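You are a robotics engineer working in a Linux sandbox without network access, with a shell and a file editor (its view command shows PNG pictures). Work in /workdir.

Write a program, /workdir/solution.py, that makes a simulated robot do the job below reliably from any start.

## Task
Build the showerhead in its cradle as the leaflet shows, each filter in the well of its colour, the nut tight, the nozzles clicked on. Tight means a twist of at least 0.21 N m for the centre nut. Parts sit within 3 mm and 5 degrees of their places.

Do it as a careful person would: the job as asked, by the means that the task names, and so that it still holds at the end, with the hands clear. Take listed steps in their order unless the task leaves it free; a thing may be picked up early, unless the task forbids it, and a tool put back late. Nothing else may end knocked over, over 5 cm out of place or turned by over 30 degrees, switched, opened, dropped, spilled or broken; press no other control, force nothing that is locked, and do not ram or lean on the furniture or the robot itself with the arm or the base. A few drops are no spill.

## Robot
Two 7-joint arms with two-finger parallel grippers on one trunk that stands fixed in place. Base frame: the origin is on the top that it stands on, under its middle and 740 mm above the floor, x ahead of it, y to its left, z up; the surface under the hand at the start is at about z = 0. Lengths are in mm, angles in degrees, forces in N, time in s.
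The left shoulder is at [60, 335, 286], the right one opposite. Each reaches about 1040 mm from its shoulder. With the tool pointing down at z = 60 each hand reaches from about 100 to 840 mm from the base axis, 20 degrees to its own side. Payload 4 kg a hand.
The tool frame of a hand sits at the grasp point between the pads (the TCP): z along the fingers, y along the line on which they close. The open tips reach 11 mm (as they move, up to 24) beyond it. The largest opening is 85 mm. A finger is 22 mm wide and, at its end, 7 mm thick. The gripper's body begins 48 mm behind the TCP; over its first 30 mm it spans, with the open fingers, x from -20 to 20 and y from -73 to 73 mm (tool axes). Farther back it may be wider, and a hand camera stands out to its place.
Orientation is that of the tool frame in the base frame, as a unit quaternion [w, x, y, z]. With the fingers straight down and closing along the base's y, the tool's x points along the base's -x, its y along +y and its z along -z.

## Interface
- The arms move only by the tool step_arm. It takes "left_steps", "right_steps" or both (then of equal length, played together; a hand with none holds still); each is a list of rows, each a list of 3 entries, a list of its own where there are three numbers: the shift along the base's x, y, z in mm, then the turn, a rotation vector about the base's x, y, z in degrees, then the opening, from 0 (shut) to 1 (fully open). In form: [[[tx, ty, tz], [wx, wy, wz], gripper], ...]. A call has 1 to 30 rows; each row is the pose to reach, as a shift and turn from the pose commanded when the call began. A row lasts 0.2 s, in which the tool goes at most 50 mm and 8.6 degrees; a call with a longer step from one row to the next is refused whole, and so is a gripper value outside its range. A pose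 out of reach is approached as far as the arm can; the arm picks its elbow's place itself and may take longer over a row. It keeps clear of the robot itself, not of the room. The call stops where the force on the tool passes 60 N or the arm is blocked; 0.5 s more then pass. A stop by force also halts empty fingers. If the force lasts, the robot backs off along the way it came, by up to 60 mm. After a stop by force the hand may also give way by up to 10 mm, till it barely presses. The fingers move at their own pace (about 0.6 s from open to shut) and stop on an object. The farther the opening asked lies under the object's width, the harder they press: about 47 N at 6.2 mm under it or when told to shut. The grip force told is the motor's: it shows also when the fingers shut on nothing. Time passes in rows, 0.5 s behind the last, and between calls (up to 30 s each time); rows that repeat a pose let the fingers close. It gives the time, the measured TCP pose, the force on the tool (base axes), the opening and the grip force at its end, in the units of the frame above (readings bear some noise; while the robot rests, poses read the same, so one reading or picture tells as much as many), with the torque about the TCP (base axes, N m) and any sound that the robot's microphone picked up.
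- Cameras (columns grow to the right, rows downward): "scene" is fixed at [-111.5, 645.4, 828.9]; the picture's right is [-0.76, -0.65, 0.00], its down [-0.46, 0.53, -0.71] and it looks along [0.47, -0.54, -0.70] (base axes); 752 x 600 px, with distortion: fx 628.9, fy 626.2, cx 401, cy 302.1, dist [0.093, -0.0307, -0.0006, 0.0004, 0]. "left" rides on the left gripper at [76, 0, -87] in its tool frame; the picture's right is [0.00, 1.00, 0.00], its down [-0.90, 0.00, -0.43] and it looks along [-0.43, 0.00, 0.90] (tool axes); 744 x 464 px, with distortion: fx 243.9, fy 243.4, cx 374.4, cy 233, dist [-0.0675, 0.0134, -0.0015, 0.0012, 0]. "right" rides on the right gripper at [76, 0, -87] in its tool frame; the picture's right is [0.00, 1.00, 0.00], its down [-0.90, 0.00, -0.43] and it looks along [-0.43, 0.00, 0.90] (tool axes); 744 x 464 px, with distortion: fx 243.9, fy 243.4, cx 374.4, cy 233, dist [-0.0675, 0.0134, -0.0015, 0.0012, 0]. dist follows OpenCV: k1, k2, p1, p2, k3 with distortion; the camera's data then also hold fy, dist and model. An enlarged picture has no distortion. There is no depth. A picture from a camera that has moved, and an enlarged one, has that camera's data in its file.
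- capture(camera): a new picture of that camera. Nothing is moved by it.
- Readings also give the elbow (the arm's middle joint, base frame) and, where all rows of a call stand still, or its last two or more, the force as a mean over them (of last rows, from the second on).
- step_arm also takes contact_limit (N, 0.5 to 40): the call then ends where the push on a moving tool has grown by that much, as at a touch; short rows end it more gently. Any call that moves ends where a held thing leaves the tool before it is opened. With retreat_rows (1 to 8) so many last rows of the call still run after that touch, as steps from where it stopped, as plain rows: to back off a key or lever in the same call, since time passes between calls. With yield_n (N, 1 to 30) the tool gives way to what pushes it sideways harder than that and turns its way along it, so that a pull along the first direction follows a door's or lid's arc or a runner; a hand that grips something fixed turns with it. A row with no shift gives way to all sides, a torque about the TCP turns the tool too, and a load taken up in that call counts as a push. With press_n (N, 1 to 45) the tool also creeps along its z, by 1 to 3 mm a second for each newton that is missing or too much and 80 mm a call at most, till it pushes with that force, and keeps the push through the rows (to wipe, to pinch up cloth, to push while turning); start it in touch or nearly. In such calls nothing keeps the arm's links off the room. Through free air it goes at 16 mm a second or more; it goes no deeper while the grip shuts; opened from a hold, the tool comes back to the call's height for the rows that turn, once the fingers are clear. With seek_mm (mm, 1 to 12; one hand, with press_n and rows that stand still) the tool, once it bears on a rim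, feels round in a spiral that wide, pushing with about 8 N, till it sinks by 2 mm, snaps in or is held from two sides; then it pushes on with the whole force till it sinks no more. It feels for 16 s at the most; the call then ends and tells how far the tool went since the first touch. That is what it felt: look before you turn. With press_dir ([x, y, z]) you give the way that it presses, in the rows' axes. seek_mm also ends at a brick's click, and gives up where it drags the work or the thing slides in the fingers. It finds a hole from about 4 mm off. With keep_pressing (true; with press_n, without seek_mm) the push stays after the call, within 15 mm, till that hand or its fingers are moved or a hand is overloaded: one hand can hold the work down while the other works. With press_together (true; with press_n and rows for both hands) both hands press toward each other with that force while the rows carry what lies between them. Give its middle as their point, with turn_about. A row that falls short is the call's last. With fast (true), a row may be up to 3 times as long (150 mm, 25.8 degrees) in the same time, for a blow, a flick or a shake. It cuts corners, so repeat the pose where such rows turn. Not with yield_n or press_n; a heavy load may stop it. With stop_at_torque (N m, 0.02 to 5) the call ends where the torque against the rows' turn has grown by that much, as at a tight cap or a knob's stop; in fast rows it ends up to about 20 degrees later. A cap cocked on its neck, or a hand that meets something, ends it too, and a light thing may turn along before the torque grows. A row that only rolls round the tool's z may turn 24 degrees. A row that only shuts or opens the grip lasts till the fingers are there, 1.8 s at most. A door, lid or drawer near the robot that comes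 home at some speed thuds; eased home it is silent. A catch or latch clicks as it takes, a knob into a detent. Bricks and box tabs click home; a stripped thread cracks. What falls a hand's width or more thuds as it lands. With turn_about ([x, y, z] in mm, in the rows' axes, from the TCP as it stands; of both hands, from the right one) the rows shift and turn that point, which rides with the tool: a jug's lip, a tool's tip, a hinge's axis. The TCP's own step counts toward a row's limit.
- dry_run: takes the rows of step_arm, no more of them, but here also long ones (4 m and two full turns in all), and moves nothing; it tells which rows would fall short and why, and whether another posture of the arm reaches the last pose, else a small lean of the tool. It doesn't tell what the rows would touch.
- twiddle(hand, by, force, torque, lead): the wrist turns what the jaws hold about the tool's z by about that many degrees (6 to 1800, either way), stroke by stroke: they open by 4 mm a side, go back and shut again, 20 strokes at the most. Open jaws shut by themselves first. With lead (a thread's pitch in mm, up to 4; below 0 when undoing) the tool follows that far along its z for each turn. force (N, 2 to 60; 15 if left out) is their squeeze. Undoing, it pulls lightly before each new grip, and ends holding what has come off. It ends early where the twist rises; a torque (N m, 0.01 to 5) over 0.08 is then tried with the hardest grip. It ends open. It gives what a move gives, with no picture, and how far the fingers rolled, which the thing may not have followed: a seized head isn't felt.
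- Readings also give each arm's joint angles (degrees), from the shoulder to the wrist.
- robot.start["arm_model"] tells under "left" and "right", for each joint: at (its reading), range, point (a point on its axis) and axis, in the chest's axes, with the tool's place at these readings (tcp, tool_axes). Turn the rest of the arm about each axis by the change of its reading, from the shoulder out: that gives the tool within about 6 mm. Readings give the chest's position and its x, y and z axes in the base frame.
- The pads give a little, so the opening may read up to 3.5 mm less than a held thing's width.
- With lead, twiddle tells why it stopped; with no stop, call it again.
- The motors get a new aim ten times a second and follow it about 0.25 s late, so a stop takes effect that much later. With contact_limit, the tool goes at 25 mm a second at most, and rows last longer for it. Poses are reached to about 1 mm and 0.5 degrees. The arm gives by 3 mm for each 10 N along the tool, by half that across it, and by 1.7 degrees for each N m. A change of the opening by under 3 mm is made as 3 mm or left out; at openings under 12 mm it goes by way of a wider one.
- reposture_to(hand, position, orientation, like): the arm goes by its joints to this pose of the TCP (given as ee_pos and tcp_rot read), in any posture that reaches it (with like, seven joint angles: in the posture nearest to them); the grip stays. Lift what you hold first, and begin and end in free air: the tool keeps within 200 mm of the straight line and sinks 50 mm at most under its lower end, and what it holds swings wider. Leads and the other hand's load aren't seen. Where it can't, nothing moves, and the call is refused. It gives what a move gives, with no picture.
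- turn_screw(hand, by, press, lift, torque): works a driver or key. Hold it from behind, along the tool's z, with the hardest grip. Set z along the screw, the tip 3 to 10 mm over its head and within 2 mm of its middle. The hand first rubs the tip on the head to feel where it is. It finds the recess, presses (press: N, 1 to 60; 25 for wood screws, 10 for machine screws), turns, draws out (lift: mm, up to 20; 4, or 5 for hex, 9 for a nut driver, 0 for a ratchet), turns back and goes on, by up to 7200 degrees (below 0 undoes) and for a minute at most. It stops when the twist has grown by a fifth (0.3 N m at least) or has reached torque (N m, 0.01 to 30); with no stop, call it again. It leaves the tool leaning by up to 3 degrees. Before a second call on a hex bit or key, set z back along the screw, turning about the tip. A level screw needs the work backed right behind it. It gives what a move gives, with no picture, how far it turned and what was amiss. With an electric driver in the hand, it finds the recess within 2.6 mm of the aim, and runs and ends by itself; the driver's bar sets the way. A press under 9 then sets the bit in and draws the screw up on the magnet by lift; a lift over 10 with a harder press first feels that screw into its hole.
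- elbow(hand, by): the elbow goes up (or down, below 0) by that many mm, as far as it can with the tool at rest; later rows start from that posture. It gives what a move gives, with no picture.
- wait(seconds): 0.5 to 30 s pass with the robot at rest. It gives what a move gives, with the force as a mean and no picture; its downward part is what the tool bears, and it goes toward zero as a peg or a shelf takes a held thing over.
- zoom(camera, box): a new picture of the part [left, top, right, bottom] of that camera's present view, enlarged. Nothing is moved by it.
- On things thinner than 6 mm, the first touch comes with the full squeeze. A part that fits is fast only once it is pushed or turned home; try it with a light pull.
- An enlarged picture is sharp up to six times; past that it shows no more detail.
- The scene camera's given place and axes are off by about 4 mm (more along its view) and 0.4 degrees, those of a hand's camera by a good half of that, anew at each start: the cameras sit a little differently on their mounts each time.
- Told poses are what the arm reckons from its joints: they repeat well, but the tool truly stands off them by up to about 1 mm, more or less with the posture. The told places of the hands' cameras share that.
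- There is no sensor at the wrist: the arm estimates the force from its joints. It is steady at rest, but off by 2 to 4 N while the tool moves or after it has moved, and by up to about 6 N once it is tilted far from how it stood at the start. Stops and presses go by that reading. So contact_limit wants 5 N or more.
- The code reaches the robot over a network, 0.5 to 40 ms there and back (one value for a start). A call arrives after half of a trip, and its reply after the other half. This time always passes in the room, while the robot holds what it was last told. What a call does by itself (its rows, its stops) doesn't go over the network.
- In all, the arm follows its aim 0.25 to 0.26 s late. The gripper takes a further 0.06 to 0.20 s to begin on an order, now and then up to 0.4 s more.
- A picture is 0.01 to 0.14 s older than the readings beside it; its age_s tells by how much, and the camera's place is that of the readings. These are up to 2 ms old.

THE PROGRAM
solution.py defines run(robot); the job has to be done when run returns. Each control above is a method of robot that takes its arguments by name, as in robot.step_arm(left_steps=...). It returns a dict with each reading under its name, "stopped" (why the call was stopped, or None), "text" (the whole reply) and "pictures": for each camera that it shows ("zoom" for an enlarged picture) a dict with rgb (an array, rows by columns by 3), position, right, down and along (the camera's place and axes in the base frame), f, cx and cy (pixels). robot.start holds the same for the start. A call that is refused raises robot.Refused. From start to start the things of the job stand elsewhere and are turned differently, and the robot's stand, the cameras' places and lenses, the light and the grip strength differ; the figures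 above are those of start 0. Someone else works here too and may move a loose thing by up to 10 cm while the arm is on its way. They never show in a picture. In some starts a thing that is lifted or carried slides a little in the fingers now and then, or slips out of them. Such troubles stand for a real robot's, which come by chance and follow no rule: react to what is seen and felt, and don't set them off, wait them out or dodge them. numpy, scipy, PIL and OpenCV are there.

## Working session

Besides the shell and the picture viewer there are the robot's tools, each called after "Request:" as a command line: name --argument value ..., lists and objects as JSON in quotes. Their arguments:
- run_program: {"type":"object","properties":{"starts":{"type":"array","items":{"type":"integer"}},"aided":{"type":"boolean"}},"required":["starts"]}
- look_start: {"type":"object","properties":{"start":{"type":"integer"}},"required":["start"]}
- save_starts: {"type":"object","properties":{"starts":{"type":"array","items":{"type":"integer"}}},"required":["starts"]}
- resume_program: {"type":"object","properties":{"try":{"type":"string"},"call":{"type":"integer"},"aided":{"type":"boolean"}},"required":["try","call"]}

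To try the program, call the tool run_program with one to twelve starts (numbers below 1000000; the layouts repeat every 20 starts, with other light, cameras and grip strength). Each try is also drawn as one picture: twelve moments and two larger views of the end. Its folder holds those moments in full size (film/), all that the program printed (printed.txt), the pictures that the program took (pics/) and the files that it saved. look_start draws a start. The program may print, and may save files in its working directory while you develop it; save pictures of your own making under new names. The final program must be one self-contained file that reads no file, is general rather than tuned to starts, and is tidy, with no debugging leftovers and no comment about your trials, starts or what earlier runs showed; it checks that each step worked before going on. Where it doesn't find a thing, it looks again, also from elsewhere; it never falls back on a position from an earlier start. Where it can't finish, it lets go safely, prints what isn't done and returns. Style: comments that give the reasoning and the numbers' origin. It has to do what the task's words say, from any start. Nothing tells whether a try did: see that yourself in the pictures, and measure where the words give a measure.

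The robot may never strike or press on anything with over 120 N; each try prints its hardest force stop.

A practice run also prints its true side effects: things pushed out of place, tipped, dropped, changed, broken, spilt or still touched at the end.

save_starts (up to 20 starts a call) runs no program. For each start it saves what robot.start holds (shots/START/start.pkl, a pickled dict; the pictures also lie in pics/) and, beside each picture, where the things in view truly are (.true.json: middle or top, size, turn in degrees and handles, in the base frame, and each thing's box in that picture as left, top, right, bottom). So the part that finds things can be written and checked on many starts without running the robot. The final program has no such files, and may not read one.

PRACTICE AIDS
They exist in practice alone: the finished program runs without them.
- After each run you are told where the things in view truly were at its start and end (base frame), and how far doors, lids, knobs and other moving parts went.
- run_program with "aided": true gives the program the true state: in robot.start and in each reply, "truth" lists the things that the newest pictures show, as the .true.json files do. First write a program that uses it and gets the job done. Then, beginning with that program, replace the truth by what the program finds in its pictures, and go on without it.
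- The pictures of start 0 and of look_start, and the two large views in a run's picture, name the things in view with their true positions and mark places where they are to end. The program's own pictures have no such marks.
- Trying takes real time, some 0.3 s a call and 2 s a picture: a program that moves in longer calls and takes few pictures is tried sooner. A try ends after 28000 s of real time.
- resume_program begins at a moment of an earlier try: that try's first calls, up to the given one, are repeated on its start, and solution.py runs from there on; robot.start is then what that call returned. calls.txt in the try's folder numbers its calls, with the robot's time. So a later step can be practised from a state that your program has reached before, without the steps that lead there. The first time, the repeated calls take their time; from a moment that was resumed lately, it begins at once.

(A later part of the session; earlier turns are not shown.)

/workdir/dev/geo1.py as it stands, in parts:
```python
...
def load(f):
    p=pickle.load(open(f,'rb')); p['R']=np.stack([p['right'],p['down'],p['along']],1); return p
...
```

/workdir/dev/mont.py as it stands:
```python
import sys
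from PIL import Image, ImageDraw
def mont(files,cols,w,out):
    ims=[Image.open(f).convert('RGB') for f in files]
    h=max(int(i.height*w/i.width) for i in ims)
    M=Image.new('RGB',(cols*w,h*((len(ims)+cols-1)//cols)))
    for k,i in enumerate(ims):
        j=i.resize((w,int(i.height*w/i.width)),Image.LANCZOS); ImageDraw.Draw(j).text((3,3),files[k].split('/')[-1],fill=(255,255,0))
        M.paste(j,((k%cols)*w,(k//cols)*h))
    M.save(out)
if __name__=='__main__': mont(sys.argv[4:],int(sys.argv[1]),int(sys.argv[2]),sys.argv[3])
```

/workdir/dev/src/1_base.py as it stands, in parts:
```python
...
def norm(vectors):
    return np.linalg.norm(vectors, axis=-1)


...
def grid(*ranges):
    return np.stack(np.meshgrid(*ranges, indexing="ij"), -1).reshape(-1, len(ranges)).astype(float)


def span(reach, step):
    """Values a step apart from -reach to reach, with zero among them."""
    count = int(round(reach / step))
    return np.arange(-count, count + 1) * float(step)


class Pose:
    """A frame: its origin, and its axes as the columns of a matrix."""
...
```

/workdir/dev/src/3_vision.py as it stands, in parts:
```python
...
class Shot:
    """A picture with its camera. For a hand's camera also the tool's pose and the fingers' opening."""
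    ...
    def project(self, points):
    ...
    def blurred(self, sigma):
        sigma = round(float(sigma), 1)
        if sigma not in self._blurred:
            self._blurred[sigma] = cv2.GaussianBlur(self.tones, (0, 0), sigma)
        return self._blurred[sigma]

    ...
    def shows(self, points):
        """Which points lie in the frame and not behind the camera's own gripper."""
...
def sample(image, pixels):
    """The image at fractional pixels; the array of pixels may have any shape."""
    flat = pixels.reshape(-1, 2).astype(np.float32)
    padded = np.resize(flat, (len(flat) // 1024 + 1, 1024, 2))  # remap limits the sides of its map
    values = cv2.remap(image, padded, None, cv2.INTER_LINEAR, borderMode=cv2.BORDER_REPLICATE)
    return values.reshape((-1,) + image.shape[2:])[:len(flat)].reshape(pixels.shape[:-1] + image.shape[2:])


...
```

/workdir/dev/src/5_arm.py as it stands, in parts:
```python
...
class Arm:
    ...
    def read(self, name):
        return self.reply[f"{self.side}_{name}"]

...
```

Request:
run_program --starts '[24,45,66,87,109,132,155,178]'

```text
start 24: the program ran to its end; ended at 25 s after 18 calls; force stops 0; side effects: none; picture: runs/012_start24/film.png
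truly, at the start (base frame, mm): post seal middle [247.0, -63.0, 12.0], turned -13.0 degrees; cotton filter middle [229.0, 243.0, 12.0], turned 110.0 degrees; carbon filter middle [305.0, 284.0, 12.0], turned 53.0 degrees; citrus filter middle [162.0, 149.0, 12.0], turned 20.0 degrees; mineral filter middle [139.0, 274.0, 12.0], turned 93.0 degrees; diffuser disc middle [221.0, 462.0, 8.0], turned -157.0 degrees; spray plate middle [441.0, -141.0, 18.0], turned -81.0 degrees; nozzle middle [81.0, 62.0, 8.0], turned 113.0 degrees; nozzle middle [103.0, -31.0, 8.0], turned -33.0 degrees; nozzle middle [136.0, -127.0, 8.0], turned -135.0 degrees; nozzle middle [386.0, -4.0, 8.0], turned -62.0 degrees; nozzle middle [231.0, -190.0, 8.0], turned 112.0 degrees; nozzle middle [62.0, -149.0, 8.0], turned -30.0 degrees; centre nut middle [364.0, 250.0, 8.0], turned 168.0 degrees; showerhead body middle [344.0, 100.0, 48.0], turned -90.0 degrees; shower leaflet middle [637.0, 353.0, 133.0], turned -82.0 degrees
truly, at the end (base frame, mm): cotton filter middle [229.0, 243.0, 12.0], turned 110.0 degrees; carbon filter middle [305.0, 284.0, 12.0], turned 53.0 degrees; citrus filter middle [162.0, 149.0, 12.0], turned 20.0 degrees; mineral filter middle [139.0, 274.0, 12.0], turned 93.0 degrees; diffuser disc middle [221.0, 462.0, 8.0], turned -157.0 degrees; spray plate middle [441.0, -141.0, 18.0], turned -81.0 degrees; nozzle middle [81.0, 62.0, 8.0], turned 113.0 degrees; nozzle middle [103.0, -31.0, 8.0], turned -33.0 degrees; nozzle middle [136.0, -127.0, 8.0], turned -135.0 degrees; nozzle middle [386.0, -4.0, 8.0], turned -62.0 degrees; nozzle middle [231.0, -190.0, 8.0], turned 112.0 degrees; nozzle middle [62.0, -149.0, 8.0], turned -30.0 degrees; centre nut middle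 [364.0, 250.0, 8.0], turned 168.0 degrees; shower leaflet middle [637.0, 353.0, 133.0], turned -82.0 degrees

start 45: the program ran to its end; ended at 24 s after 18 calls; force stops 0; side effects: none; picture: runs/012_start45/film.png
truly, at the start (base frame, mm): post seal middle [237.0, 296.0, 12.0], turned -100.0 degrees; cotton filter middle [285.0, 224.0, 12.0], turned -118.0 degrees; carbon filter middle [88.0, 191.0, 12.0], turned -34.0 degrees; citrus filter middle [117.0, 113.0, 12.0], turned -164.0 degrees; mineral filter middle [141.0, 336.0, 12.0], turned 141.0 degrees; diffuser disc middle [387.0, 362.0, 8.0], turned -65.0 degrees; spray plate middle [304.0, -80.0, 18.0], turned 118.0 degrees; nozzle middle [334.0, -245.0, 8.0], turned -23.0 degrees; nozzle middle [199.0, -59.0, 8.0], turned 53.0 degrees; nozzle middle [439.0, 15.0, 8.0], turned -7.0 degrees; nozzle middle [117.0, 4.0, 8.0], turned 112.0 degrees; nozzle middle [188.0, 2.0, 8.0], turned 16.0 degrees; nozzle middle [355.0, 223.0, 8.0], turned -25.0 degrees; centre nut middle [407.0, 266.0, 8.0], turned 169.0 degrees; showerhead body middle [344.0, 100.0, 48.0], turned -90.0 degrees; shower leaflet middle [613.0, 401.0, 133.0], turned -100.0 degrees
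truly, at the end (base frame, mm): post seal middle [237.0, 296.0, 12.0], turned -100.0 degrees; cotton filter middle [285.0, 224.0, 12.0], turned -118.0 degrees; carbon filter middle [88.0, 191.0, 12.0], turned -34.0 degrees; citrus filter middle [117.0, 113.0, 12.0], turned -164.0 degrees; mineral filter middle [141.0, 336.0, 12.0], turned 141.0 degrees; diffuser disc middle [387.0, 362.0, 8.0], turned -65.0 degrees; spray plate middle [304.0, -80.0, 18.0], turned 118.0 degrees; nozzle middle [334.0, -245.0, 8.0], turned -23.0 degrees; nozzle middle [199.0, -59.0, 8.0], turned 53.0 degrees; nozzle middle [439.0, 15.0, 8.0], turned -7.0 degrees; nozzle middle [117.0, 4.0, 8.0], turned 112.0 degrees; nozzle middle [188.0, 2.0, 8.0], turned 16.0 degrees; nozzle middle [355.0, 223.0, 8.0], turned -25.0 degrees; centre nut middle [407.0, 266.0, 8.0], turned 169.0 degrees; shower leaflet middle [613.0, 401.0, 133.0], turned -100.0 degrees

start 66: the program ran to its end; ended at 25 s after 18 calls; force stops 0; side effects: none; picture: runs/012_start66/film.png
truly, at the start (base frame, mm): post seal middle [323.0, 253.0, 12.0], turned 149.0 degrees; cotton filter middle [218.0, 163.0, 12.0], turned -136.0 degrees; carbon filter middle [115.0, 277.0, 12.0], turned -93.0 degrees; citrus filter middle [143.0, -1.0, 12.0], turned 80.0 degrees; mineral filter middle [62.0, 75.0, 12.0], turned -10.0 degrees; diffuser disc middle [325.0, 157.0, 8.0], turned -78.0 degrees; spray plate middle [236.0, -288.0, 18.0], turned 0.0 degrees; nozzle middle [258.0, 266.0, 8.0], turned 62.0 degrees; nozzle middle [159.0, -201.0, 8.0], turned -162.0 degrees; nozzle middle [432.0, -237.0, 8.0], turned 154.0 degrees; nozzle middle [222.0, -165.0, 8.0], turned 62.0 degrees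; nozzle middle [445.0, 39.0, 8.0], turned -28.0 degrees; nozzle middle [376.0, -189.0, 8.0], turned -54.0 degrees; centre nut middle [334.0, 52.0, 8.0], turned -133.0 degrees; showerhead body middle [344.0, -50.0, 48.0], turned -90.0 degrees; shower leaflet middle [523.0, 304.0, 133.0], turned -86.0 degrees
truly, at the end (base frame, mm): post seal middle [323.0, 253.0, 12.0], turned 149.0 degrees; carbon filter middle [115.0, 277.0, 12.0], turned -93.0 degrees; mineral filter middle [62.0, 75.0, 12.0], turned -10.0 degrees; diffuser disc middle [325.0, 157.0, 8.0], turned -78.0 degrees; spray plate middle [236.0, -288.0, 18.0], turned 0.0 degrees; nozzle middle [258.0, 266.0, 8.0], turned 62.0 degrees; nozzle middle [159.0, -201.0, 8.0], turned -162.0 degrees; nozzle middle [432.0, -237.0, 8.0], turned 154.0 degrees; nozzle middle [445.0, 39.0, 8.0], turned -28.0 degrees; nozzle middle [376.0, -189.0, 8.0], turned -54.0 degrees; centre nut middle [334.0, 52.0, 8.0], turned -133.0 degrees; shower leaflet middle [523.0, 304.0, 133.0], turned -86.0 degrees

start 87: the program ran to its end; ended at 24 s after 18 calls; force stops 1, the hardest at 86 N; side effects: none; picture: runs/012_start87/film.png
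truly, at the start (base frame, mm): post seal middle [340.0, 368.0, 12.0], turned -75.0 degrees; cotton filter middle [399.0, 517.0, 12.0], turned -107.0 degrees; carbon filter middle [330.0, 265.0, 12.0], turned -124.0 degrees; citrus filter middle [423.0, 441.0, 12.0], turned 22.0 degrees; mineral filter middle [435.0, 346.0, 12.0], turned 124.0 degrees; diffuser disc middle [473.0, 238.0, 8.0], turned 149.0 degrees; spray plate middle [29.0, 174.0, 18.0], turned 160.0 degrees; nozzle middle [240.0, 307.0, 8.0], turned 34.0 degrees; nozzle middle [82.0, -63.0, 8.0], turned -128.0 degrees; nozzle middle [266.0, 279.0, 8.0], turned 125.0 degrees; nozzle middle [197.0, -113.0, 8.0], turned 40.0 degrees; nozzle middle [129.0, -202.0, 8.0], turned 167.0 degrees; nozzle middle [171.0, 193.0, 8.0], turned -127.0 degrees; centre nut middle [218.0, -47.0, 8.0], turned 83.0 degrees; showerhead body middle [350.0, 75.0, 48.0], turned -135.0 degrees
truly, at the end (base frame, mm): post seal middle [340.0, 368.0, 12.0], turned -75.0 degrees; cotton filter middle [399.0, 517.0, 12.0], turned -107.0 degrees; carbon filter middle [330.0, 265.0, 12.0], turned -124.0 degrees; citrus filter middle [423.0, 441.0, 12.0], turned 22.0 degrees; mineral filter middle [435.0, 346.0, 12.0], turned 124.0 degrees; diffuser disc middle [473.0, 238.0, 8.0], turned 149.0 degrees; spray plate middle [29.0, 174.0, 18.0], turned 160.0 degrees; nozzle middle [240.0, 307.0, 8.0], turned 34.0 degrees; nozzle middle [82.0, -63.0, 8.0], turned -128.0 degrees; nozzle middle [266.0, 279.0, 8.0], turned 125.0 degrees; nozzle middle [197.0, -113.0, 8.0], turned 40.0 degrees; nozzle middle [129.0, -202.0, 8.0], turned 167.0 degrees; nozzle middle [171.0, 193.0, 8.0], turned -127.0 degrees; centre nut middle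 [218.0, -47.0, 8.0], turned 83.0 degrees; hose clips box middle [233.0, -559.0, 35.0], turned -131.0 degrees

start 109: the program ran to its end; ended at 24 s after 18 calls; force stops 0; side effects: none; picture: runs/012_start109/film.png
truly, at the start (base frame, mm): post seal middle [253.0, 448.0, 12.0], turned -102.0 degrees; cotton filter middle [240.0, 165.0, 12.0], turned -16.0 degrees; carbon filter middle [330.0, 215.0, 12.0], turned 80.0 degrees; citrus filter middle [119.0, 125.0, 12.0], turned -34.0 degrees; mineral filter middle [310.0, 143.0, 12.0], turned -85.0 degrees; diffuser disc middle [194.0, 266.0, 8.0], turned -98.0 degrees; spray plate middle [420.0, -243.0, 18.0], turned 68.0 degrees; nozzle middle [291.0, -264.0, 8.0], turned 51.0 degrees; nozzle middle [227.0, -218.0, 8.0], turned 29.0 degrees; nozzle middle [489.0, -85.0, 8.0], turned -113.0 degrees; nozzle middle [244.0, -345.0, 8.0], turned 160.0 degrees; nozzle middle [63.0, -165.0, 8.0], turned -178.0 degrees; nozzle middle [183.0, -169.0, 8.0], turned -23.0 degrees; centre nut middle [338.0, -71.0, 8.0], turned -7.0 degrees; shower leaflet middle [591.0, 368.0, 133.0], turned -88.0 degrees; showerhead body middle [344.0, 50.0, 48.0], turned -90.0 degrees
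truly, at the end (base frame, mm): post seal middle [253.0, 448.0, 12.0], turned -102.0 degrees; cotton filter middle [240.0, 165.0, 12.0], turned -16.0 degrees; carbon filter middle [330.0, 215.0, 12.0], turned 80.0 degrees; citrus filter middle [119.0, 125.0, 12.0], turned -34.0 degrees; mineral filter middle [310.0, 143.0, 12.0], turned -85.0 degrees; diffuser disc middle [194.0, 266.0, 8.0], turned -98.0 degrees; spray plate middle [420.0, -243.0, 18.0], turned 68.0 degrees; nozzle middle [291.0, -264.0, 8.0], turned 51.0 degrees; nozzle middle [227.0, -218.0, 8.0], turned 29.0 degrees; nozzle middle [489.0, -85.0, 8.0], turned -113.0 degrees; nozzle middle [244.0, -345.0, 8.0], turned 160.0 degrees; nozzle middle [63.0, -165.0, 8.0], turned -178.0 degrees; nozzle middle [183.0, -169.0, 8.0], turned -23.0 degrees; centre nut middle [338.0, -71.0, 8.0], turned -7.0 degrees; shower leaflet middle [591.0, 368.0, 133.0], turned -88.0 degrees

start 132: the program ran to its end; ended at 25 s after 18 calls; force stops 0; side effects: none; picture: runs/012_start132/film.png
truly, at the start (base frame, mm): post seal middle [311.0, 311.0, 12.0], turned 18.0 degrees; cotton filter middle [485.0, 225.0, 12.0], turned -108.0 degrees; carbon filter middle [191.0, -61.0, 12.0], turned 46.0 degrees; citrus filter middle [87.0, 99.0, 12.0], turned -62.0 degrees; mineral filter middle [479.0, 99.0, 12.0], turned 76.0 degrees; diffuser disc middle [344.0, 120.0, 8.0], turned -86.0 degrees; spray plate middle [383.0, -276.0, 18.0], turned -172.0 degrees; nozzle middle [549.0, -261.0, 8.0], turned -65.0 degrees; nozzle middle [357.0, 29.0, 8.0], turned -107.0 degrees; nozzle middle [293.0, -231.0, 8.0], turned -88.0 degrees; nozzle middle [412.0, -493.0, 8.0], turned -94.0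 degrees; nozzle middle [177.0, -396.0, 8.0], turned 42.0 degrees; nozzle middle [499.0, 14.0, 8.0], turned 102.0 degrees; centre nut middle [233.0, 23.0, 8.0], turned -126.0 degrees; shower leaflet middle [682.0, 188.0, 133.0], turned -102.0 degrees; showerhead body middle [394.0, -100.0, 48.0], turned -90.0 degrees
truly, at the end (base frame, mm): post seal middle [311.0, 311.0, 12.0], turned 18.0 degrees; cotton filter middle [485.0, 225.0, 12.0], turned -108.0 degrees; carbon filter middle [191.0, -61.0, 12.0], turned 46.0 degrees; citrus filter middle [87.0, 99.0, 12.0], turned -62.0 degrees; mineral filter middle [479.0, 99.0, 12.0], turned 76.0 degrees; diffuser disc middle [344.0, 120.0, 8.0], turned -86.0 degrees; spray plate middle [383.0, -276.0, 18.0], turned -172.0 degrees; nozzle middle [549.0, -261.0, 8.0], turned -65.0 degrees; nozzle middle [357.0, 29.0, 8.0], turned -107.0 degrees; nozzle middle [293.0, -231.0, 8.0], turned -88.0 degrees; nozzle middle [412.0, -493.0, 8.0], turned -94.0 degrees; nozzle middle [177.0, -396.0, 8.0], turned 42.0 degrees; nozzle middle [499.0, 14.0, 8.0], turned 102.0 degrees; centre nut middle [233.0, 23.0, 8.0], turned -126.0 degrees

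start 155: the program ran to its end; ended at 24 s after 18 calls; force stops 0; side effects: none; picture: runs/012_start155/film.png
truly, at the start (base frame, mm): post seal middle [272.0, 387.0, 12.0], turned 57.0 degrees; cotton filter middle [465.0, 405.0, 12.0], turned 12.0 degrees; carbon filter middle [471.0, 308.0, 12.0], turned 124.0 degrees; citrus filter middle [408.0, 463.0, 12.0], turned 44.0 degrees; mineral filter middle [412.0, 561.0, 12.0], turned 78.0 degrees; diffuser disc middle [643.0, 382.0, 8.0], turned -158.0 degrees; spray plate middle [245.0, -118.0, 18.0], turned 18.0 degrees; nozzle middle [402.0, -29.0, 8.0], turned 94.0 degrees; nozzle middle [496.0, 213.0, 8.0], turned 11.0 degrees; nozzle middle [188.0, 205.0, 8.0], turned 139.0 degrees; nozzle middle [388.0, 36.0, 8.0], turned -25.0 degrees; nozzle middle [219.0, 131.0, 8.0], turned -76.0 degrees; nozzle middle [531.0, 243.0, 8.0], turned 14.0 degrees; centre nut middle [309.0, 344.0, 8.0], turned -101.0 degrees; showerhead body middle [420.0, 145.0, 48.0], turned -135.0 degrees
truly, at the end (base frame, mm): post seal middle [272.0, 387.0, 12.0], turned 57.0 degrees; cotton filter middle [465.0, 405.0, 12.0], turned 12.0 degrees; carbon filter middle [471.0, 308.0, 12.0], turned 124.0 degrees; citrus filter middle [408.0, 463.0, 12.0], turned 44.0 degrees; mineral filter middle [412.0, 561.0, 12.0], turned 78.0 degrees; diffuser disc middle [643.0, 382.0, 8.0], turned -158.0 degrees; spray plate middle [245.0, -118.0, 18.0], turned 18.0 degrees; nozzle middle [402.0, -29.0, 8.0], turned 94.0 degrees; nozzle middle [496.0, 213.0, 8.0], turned 11.0 degrees; nozzle middle [188.0, 205.0, 8.0], turned 139.0 degrees; nozzle middle [388.0, 36.0, 8.0], turned -25.0 degrees; nozzle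 middle [219.0, 131.0, 8.0], turned -76.0 degrees; nozzle middle [531.0, 243.0, 8.0], turned 14.0 degrees; centre nut middle [309.0, 344.0, 8.0], turned -101.0 degrees; hose clips box middle [304.0, -488.0, 35.0], turned -131.0 degrees

start 178: the program ran to its end; ended at 25 s after 18 calls; force stops 0; side effects: none; picture: runs/012_start178/film.png
truly, at the start (base frame, mm): post seal middle [55.0, 189.0, 12.0], turned -157.0 degrees; cotton filter middle [271.0, 412.0, 12.0], turned 143.0 degrees; carbon filter middle [369.0, 250.0, 12.0], turned -168.0 degrees; citrus filter middle [145.0, 9.0, 12.0], turned -99.0 degrees; mineral filter middle [149.0, 146.0, 12.0], turned -58.0 degrees; diffuser disc middle [374.0, 339.0, 8.0], turned -173.0 degrees; spray plate middle [462.0, -75.0, 18.0], turned 160.0 degrees; nozzle middle [114.0, 198.0, 8.0], turned -99.0 degrees; nozzle middle [261.0, 318.0, 8.0], turned 143.0 degrees; nozzle middle [302.0, -199.0, 8.0], turned -76.0 degrees; nozzle middle [305.0, -9.0, 8.0], turned 93.0 degrees; nozzle middle [295.0, -73.0, 8.0], turned -20.0 degrees; nozzle middle [103.0, 133.0, 8.0], turned -94.0 degrees; centre nut middle [218.0, 244.0, 8.0], turned -55.0 degrees; showerhead body middle [344.0, 150.0, 48.0], turned -90.0 degrees; shower leaflet middle [579.0, 440.0, 133.0], turned -84.0 degrees
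truly, at the end (base frame, mm): post seal middle [55.0, 189.0, 12.0], turned -157.0 degrees; cotton filter middle [271.0, 412.0, 12.0], turned 143.0 degrees; carbon filter middle [369.0, 250.0, 12.0], turned -168.0 degrees; citrus filter middle [145.0, 9.0, 12.0], turned -99.0 degrees; mineral filter middle [149.0, 146.0, 12.0], turned -58.0 degrees; diffuser disc middle [374.0, 339.0, 8.0], turned -173.0 degrees; spray plate middle [462.0, -75.0, 18.0], turned 160.0 degrees; nozzle middle [114.0, 198.0, 8.0], turned -99.0 degrees; nozzle middle [261.0, 318.0, 8.0], turned 143.0 degrees; nozzle middle [302.0, -199.0, 8.0], turned -76.0 degrees; nozzle middle [305.0, -9.0, 8.0], turned 93.0 degrees; nozzle middle [295.0, -73.0, 8.0], turned -20.0 degrees; nozzle middle [103.0, 133.0, 8.0], turned -94.0 degrees; centre nut middle [218.0, 244.0, 8.0], turned -55.0 degrees; shower leaflet middle [579.0, 440.0, 133.0], turned -84.0 degrees
```

```bash
cd /workdir && cat runs/012_*/log.txt; grep -v -e zoom -e capture runs/012_start87/trace.txt | cut -c1-330; python3 dev/mont.py 3 600 /tmp/m.png runs/012_start87/pics/000_scene.png $(ls runs/012_start87/pics/*.png | grep -v -e zoom -e 000_)
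```

```text
True [-1.63 -1.57 -2.07] [ 0.02 -0.01 -0.03]
True [ 0.64  0.1  -2.67] [ 0.01 -0.07 -0.13]
True [ 0.88  0.09 -2.2 ] [0.01 0.05 0.12]
True [-2.48  0.63  4.21] [-0.03  0.01  0.06]
True [0.92 1.72 2.26] [-0.    0.04  0.13]
True [-1.84 -1.81  2.27] [ 0.01 -0.02 -0.  ]
the right arm fell short
the right arm fell short
the right arm fell short
True [-0.62  0.69  2.57] [0.01 0.02 0.02]
True [-0.24 -0.71 -1.74] [0.02 0.07 0.12]
True [ 0.02  0.82 -2.47] [0.   0.03 0.08]
True [-1.67  0.34 -1.81] [-0.02  0.03  0.03]
True [ 1.81 -0.85 -0.73] [0.03 0.01 0.01]
True [-0.79 -0.29  3.  ] [-0.02  0.11  0.21]
True [2.13 0.74 3.72] [-0.02  0.03  0.  ]
True [-0.29 -1.3  -1.41] [0.01 0.05 0.1 ]
True [-0.38  1.37  0.35] [0.01 0.04 0.07]
True [-3.29 -1.15 -4.58] [-0.02 -0.02 -0.05]
the right arm fell short
the right arm fell short
stopped in row 10 (right hand): the force on the tool passed its limit at 86 N (the readings are from after the stop); the commanded pose is now the measured one
5 step_arm {'left_steps': (22, [186.9, -213.0, -22.4], [-0.0, -0.0, -158.4], 85.0)} -> 5.8 [535.1, 309.2, 333.1] [0.1, 1.6, -0.7] 85.3 0.1 [-2.1, 23.3, -7.1, 72.4, 2.8, 84.8, -26.3] []
6 step_arm {'left_steps': (3, [25.3, -29.1, -3.1], [0.0, -0.1, -21.6], 85.0)} -> 6.9 [560.2, 280.1, 329.8] [1.5, 1.6, -1.1] 85.3 0.1 [-1.0, 27.4, -11.5, 67.0, 5.4, 86.1, -9.6] []
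8 step_arm {'left_steps': (9, [-300.1, -150.0, 0.1], [-0.0, -0.0, 0.0], 85.0)} -> 9.4 [259.3, 130.5, 330.1] [1.3, 2.9, -3.0] 85.3 0.1 [17.7, -3.1, -25.4, 104.9, -1.2, 77.8, -42.8] []
10 step_arm {'left_steps': (10, [40.2, 389.8, -0.0], [-0.0, 0.0, 40.0], 85.0)} -> 12.7 [300.0, 519.2, 330.3] [1.3, -1.0, -2.0] 85.3 0.1 [-14.3, -1.0, 23.8, 103.2, 0.5, 77.7, -1.9] []
12 step_arm {'right_steps': (22, [161.0, -253.9, 6.9], [0.1, 0.0, -158.4], 85.0)} -> 17.6 [538.2, -246.0, 328.7] [-1.6, -0.4, 0.7] 85.3 0.2 [32.5, 26.8, 38.5, 72.1, -16.5, 86.8, 25.2] []
13 step_arm {'right_steps': (3, [21.9, -34.4, 1.0], [-0.0, -0.1, -21.5], 85.0)} -> 18.7 [557.7, -267.5, 327.7] [-10.2, 17.1, -3.7] 85.3 0.0 [34.5, 28.8, 43.4, 71.0, -15.5, 85.0, 8.4] []
15 step_arm {'right_steps': (9, [-297.7, 137.5, 2.3], [4.1, 1.9, -2.6], 85.0)} -> 21.2 [262.0, -142.1, 332.8] [-2.9, -0.9, 1.2] 85.3 0.1 [67.1, -6.8, 25.7, 107.7, -1.3, 77.0, -43.7] []
17 step_arm {'right_steps': (10, [38.0, -377.9, -2.8], [-4.5, -0.4, -37.6], 85.0)} -> 24.0 [291.5, -509.1, 319.4] [-1.0, 2.1, 2.0] 85.3 0.3 [44.1, -21.5, 55.4, 113.4, 25.5, 74.5, -36.2] ['stopped in row 10 (right hand): the force on the tool passed its limit at 86 N (the readings are from after the stop); the commanded pose is n
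```

View /tmp/m.png

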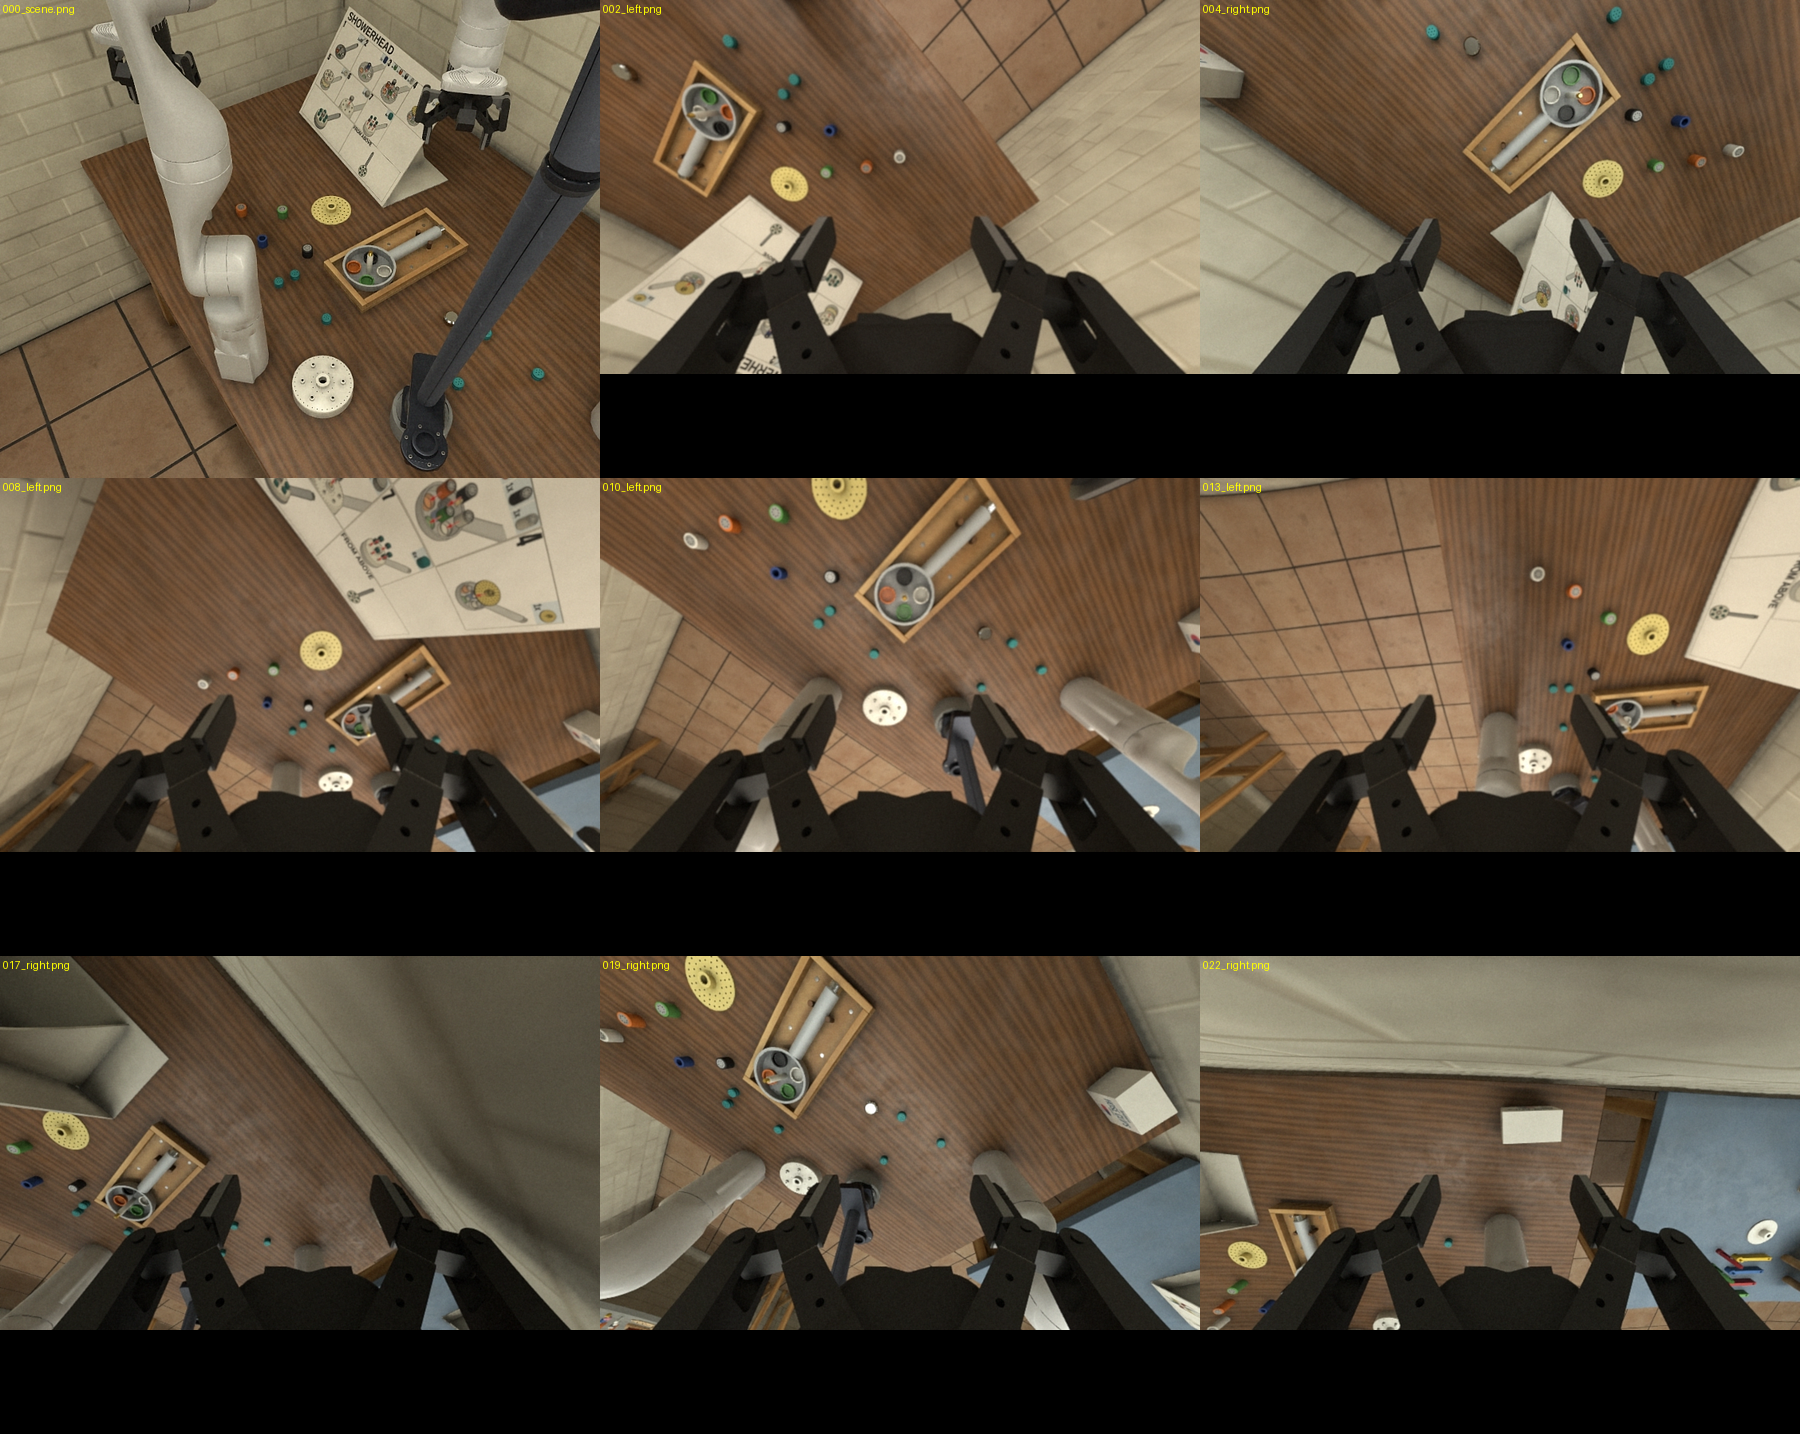

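```bash
cd /workdir && python3 dev/mont.py 5 380 /tmp/m.png $(for i in $(seq 0 19); do echo shots/$i/pics/000_right.png; done); python3 - <<'EOF'
import pickle
for i in range(20):
    s=pickle.load(open(f'/workdir/shots/{i}/start.pkl','rb')); print(i,s['left_ee_pos'],s['right_ee_pos'],s['left_tcp_rot'],[round(v) for v in s['pictures']['scene']['position']])
EOF
```

```text
0 [434.6, 148.4, 266.4] [485.9, -244.6, 288.1] [0.001, 0.002, 1.0, 0.001] [-112, 645, 829]
1 [442.1, 127.0, 272.0] [472.5, -268.5, 290.2] [0.0, 0.0, 1.0, 0.0] [-283, -428, 844]
2 [459.9, 7.9, 363.4] [504.0, -431.7, 273.2] [0.0, -0.001, 1.0, 0.0] [-106, -538, 948]
3 [418.6, 189.6, 346.1] [432.5, -153.8, 333.9] [0.001, 0.001, 1.0, 0.001] [-80, 82, 1070]
4 [452.3, 83.8, 316.0] [448.1, -307.9, 311.4] [0.001, 0.0, 1.0, 0.0] [-142, -662, 1174]
5 [426.5, 459.8, 277.3] [455.2, -64.3, 363.2] [-0.001, 0.003, 1.0, 0.001] [-186, -350, 961]
6 [539.0, 70.8, 313.6] [426.8, -338.0, 304.1] [0.0, -0.001, 1.0, 0.0] [-71, -78, 1048]
7 [390.8, 496.5, 318.4] [375.9, 16.9, 285.9] [0.0, -0.001, 1.0, 0.0] [-664, 20, 559]
8 [406.6, 215.3, 309.8] [488.5, -238.1, 322.1] [-0.001, -0.001, 1.0, 0.0] [138, -100, 1048]
9 [422.6, 181.6, 337.5] [446.4, -112.7, 327.0] [0.001, 0.0, 1.0, -0.001] [-47, -132, 1137]
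10 [361.7, 105.2, 346.9] [400.9, -223.9, 362.1] [0.002, 0.0, 1.0, 0.001] [-185, -416, 938]
11 [457.2, 50.8, 363.6] [527.9, -528.9, 276.3] [0.0, 0.0, 1.0, 0.0] [-108, -8, 1132]
12 [366.5, 84.9, 356.7] [468.0, -274.9, 320.4] [0.0, 0.0, 1.0, 0.0] [-632, -833, 971]
13 [497.1, 220.0, 298.4] [429.5, -164.3, 345.3] [0.001, 0.0, 1.0, 0.0] [-296, -377, 767]
14 [454.7, 357.3, 262.3] [449.7, -93.4, 258.4] [0.001, 0.0, 1.0, -0.001] [81, -120, 1081]
15 [340.7, 526.5, 363.9] [376.2, 5.2, 363.9] [0.001, -0.001, 1.0, 0.0] [-224, 116, 1000]
16 [433.7, 150.8, 327.8] [500.6, -211.5, 269.7] [0.0, 0.002, 1.0, 0.001] [-384, -528, 696]
17 [457.1, 48.0, 363.9] [414.3, -352.5, 315.7] [-0.001, -0.001, 1.0, 0.0] [-330, -753, 668]
18 [501.6, 376.1, 281.5] [434.4, -151.5, 255.0] [0.0, 0.0, 1.0, 0.001] [-254, -530, 702]
19 [365.5, 89.3, 353.6] [423.0, -341.3, 255.9] [0.0, 0.0, 1.0, 0.0] [194, -960, 375]
```

View /tmp/m.png

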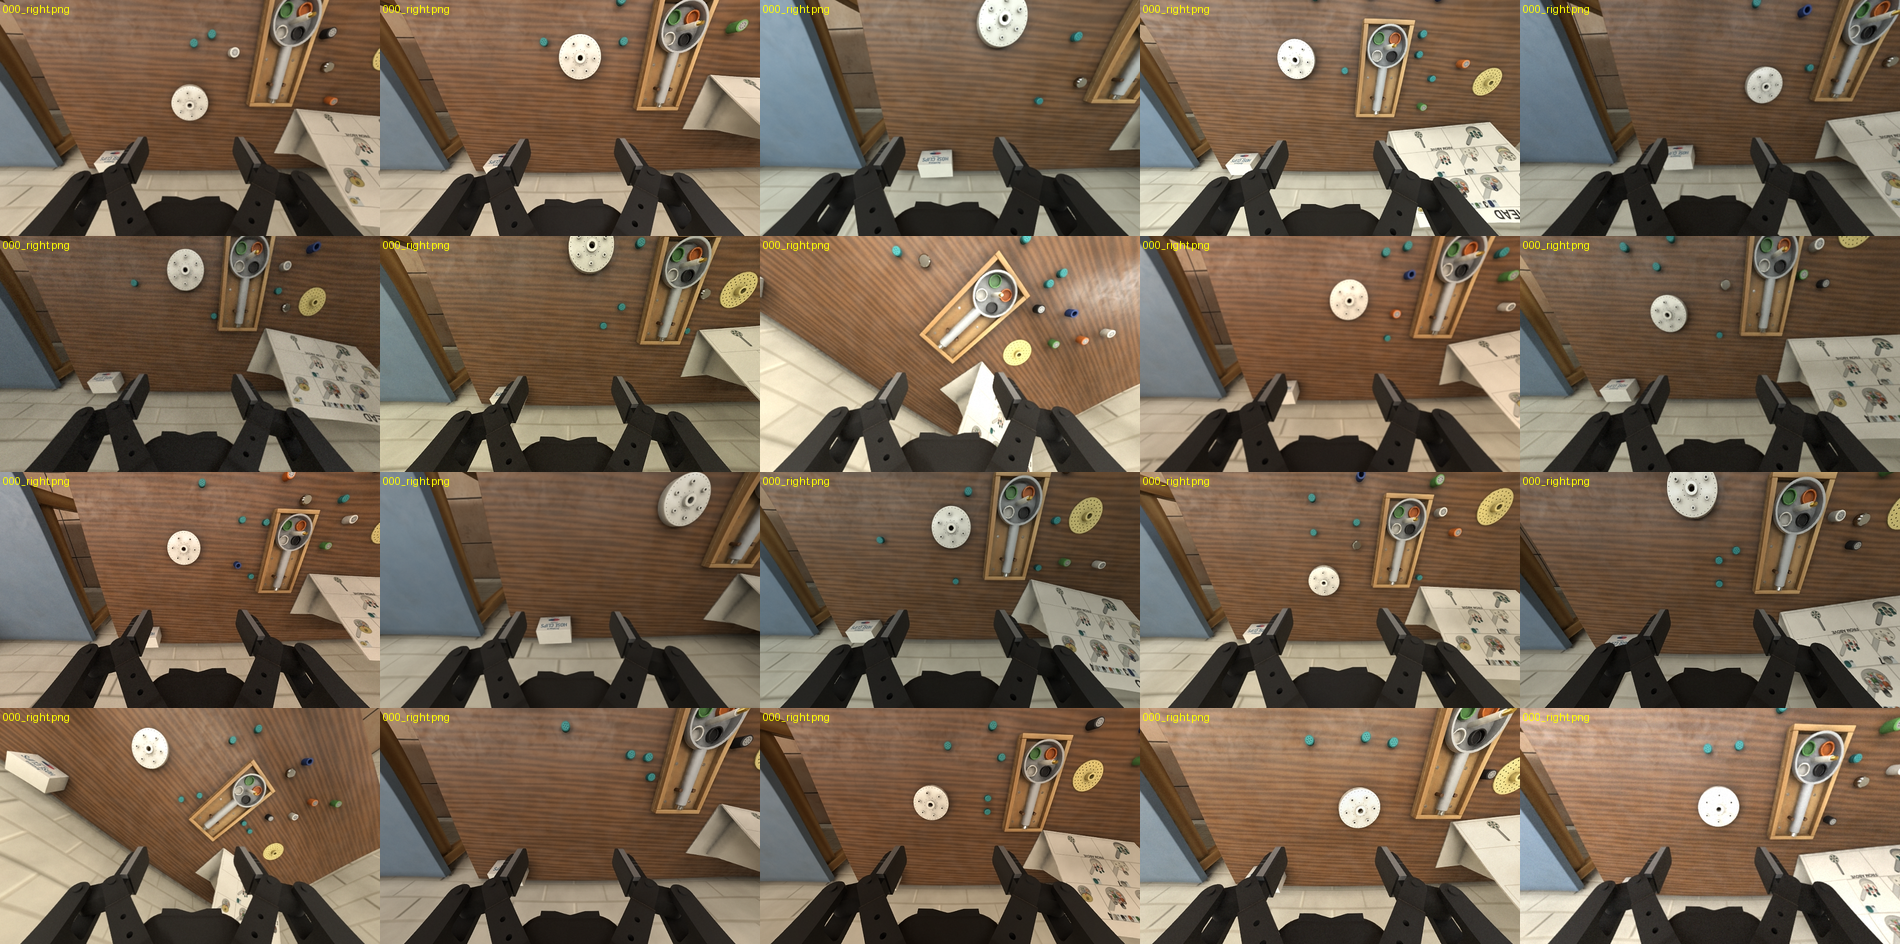

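```bash
cd /workdir && cat > dev/lib.py <<'EOF'
import glob,pickle,json,time,sys
exec(''.join(open(f).read() for f in sorted(glob.glob('/workdir/dev/src/[1-9]*.py'))))
def survey(n):
    f=glob.glob(f'/workdir/runs/012_start{n}/survey.pkl')[0]
    return [Shot(p,Pose(*c),Pose(*t)) for p,c,t in pickle.load(open(f,'rb'))]
def truth(n):
    T={}
    for f in glob.glob(f'/workdir/shots/{n%20}/pics/*.true.json'):
        d=json.load(open(f))
        for t in (d if isinstance(d,list) else d['things']): T[t['name'],round(t['centre'][0]),round(t['centre'][1])]=t
    return list(T.values())
STARTS=[24,45,66,87,109,132,155,178]
EOF
cat > /tmp/w.py <<'EOF'
exec(open('/workdir/dev/lib.py').read())
def strange(s):
    im=s.blurred(1.0); pts=grid(np.arange(130,520,8),span(400,8),[0]); pts=pts[s.shows(pts)]
    t=sample(im,s.project(pts)); m=np.median(t,0); keep=norm(t-m)<np.percentile(norm(t-m),50)
    for _ in range(4):
        m=t[keep].mean(0); C=np.cov(t[keep].T)+0.012**2*np.eye(3)+0.1**2; W=np.linalg.cholesky(np.linalg.inv(C))
        keep=norm((t-m)@W)<2.8
    print(keep.mean().round(2),np.sqrt(np.linalg.eigvalsh(C)).round(3),end=' ')
    return norm((im-m)@W)
rows=[]
for n,ks in((87,(1,3,6)),(24,(0,3,6)),(132,(0,3,6)),(178,(0,3,6))):
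    S=survey(n); r=[]
    for k in ks:
        d=strange(S[k]); im=S[k].rgb.copy(); im[d<3]=im[d<3]*[.4,1.3,.4]; im[(d>=3)&(d<4.5)]=(255,0,255); r.append(cv2.resize(im,None,fx=.85,fy=.85,interpolation=cv2.INTER_AREA))
    rows.append(np.hstack(r))
cv2.imwrite('/tmp/m.png',np.vstack(rows)[...,::-1]); print(truth(24)[0])
EOF
python3 /tmp/w.py
```

```text
0.82 [0.014 0.044 0.267] 0.81 [0.013 0.048 0.261] 0.8 [0.013 0.04  0.271] 0.79 [0.014 0.046 0.279] 0.8 [0.014 0.042 0.3  ] 0.8 [0.014 0.043 0.273] 0.64 [0.013 0.044 0.26 ] 0.78 [0.013 0.044 0.35 ] 0.8 [0.014 0.05  0.288] 0.72 [0.014 0.046 0.273] 0.79 [0.014 0.043 0.29 ] 0.75 [0.013 0.039 0.313] {'name': 'post seal', 'centre': [247.0, -63.0, 12.0], 'size': [22.0, 22.0, 24.0], 'yaw': -13.0, 'tilt': 0, 'foot_top_z': [0.0, 24.0], 'box': [246, -5, 272, 25]}
```

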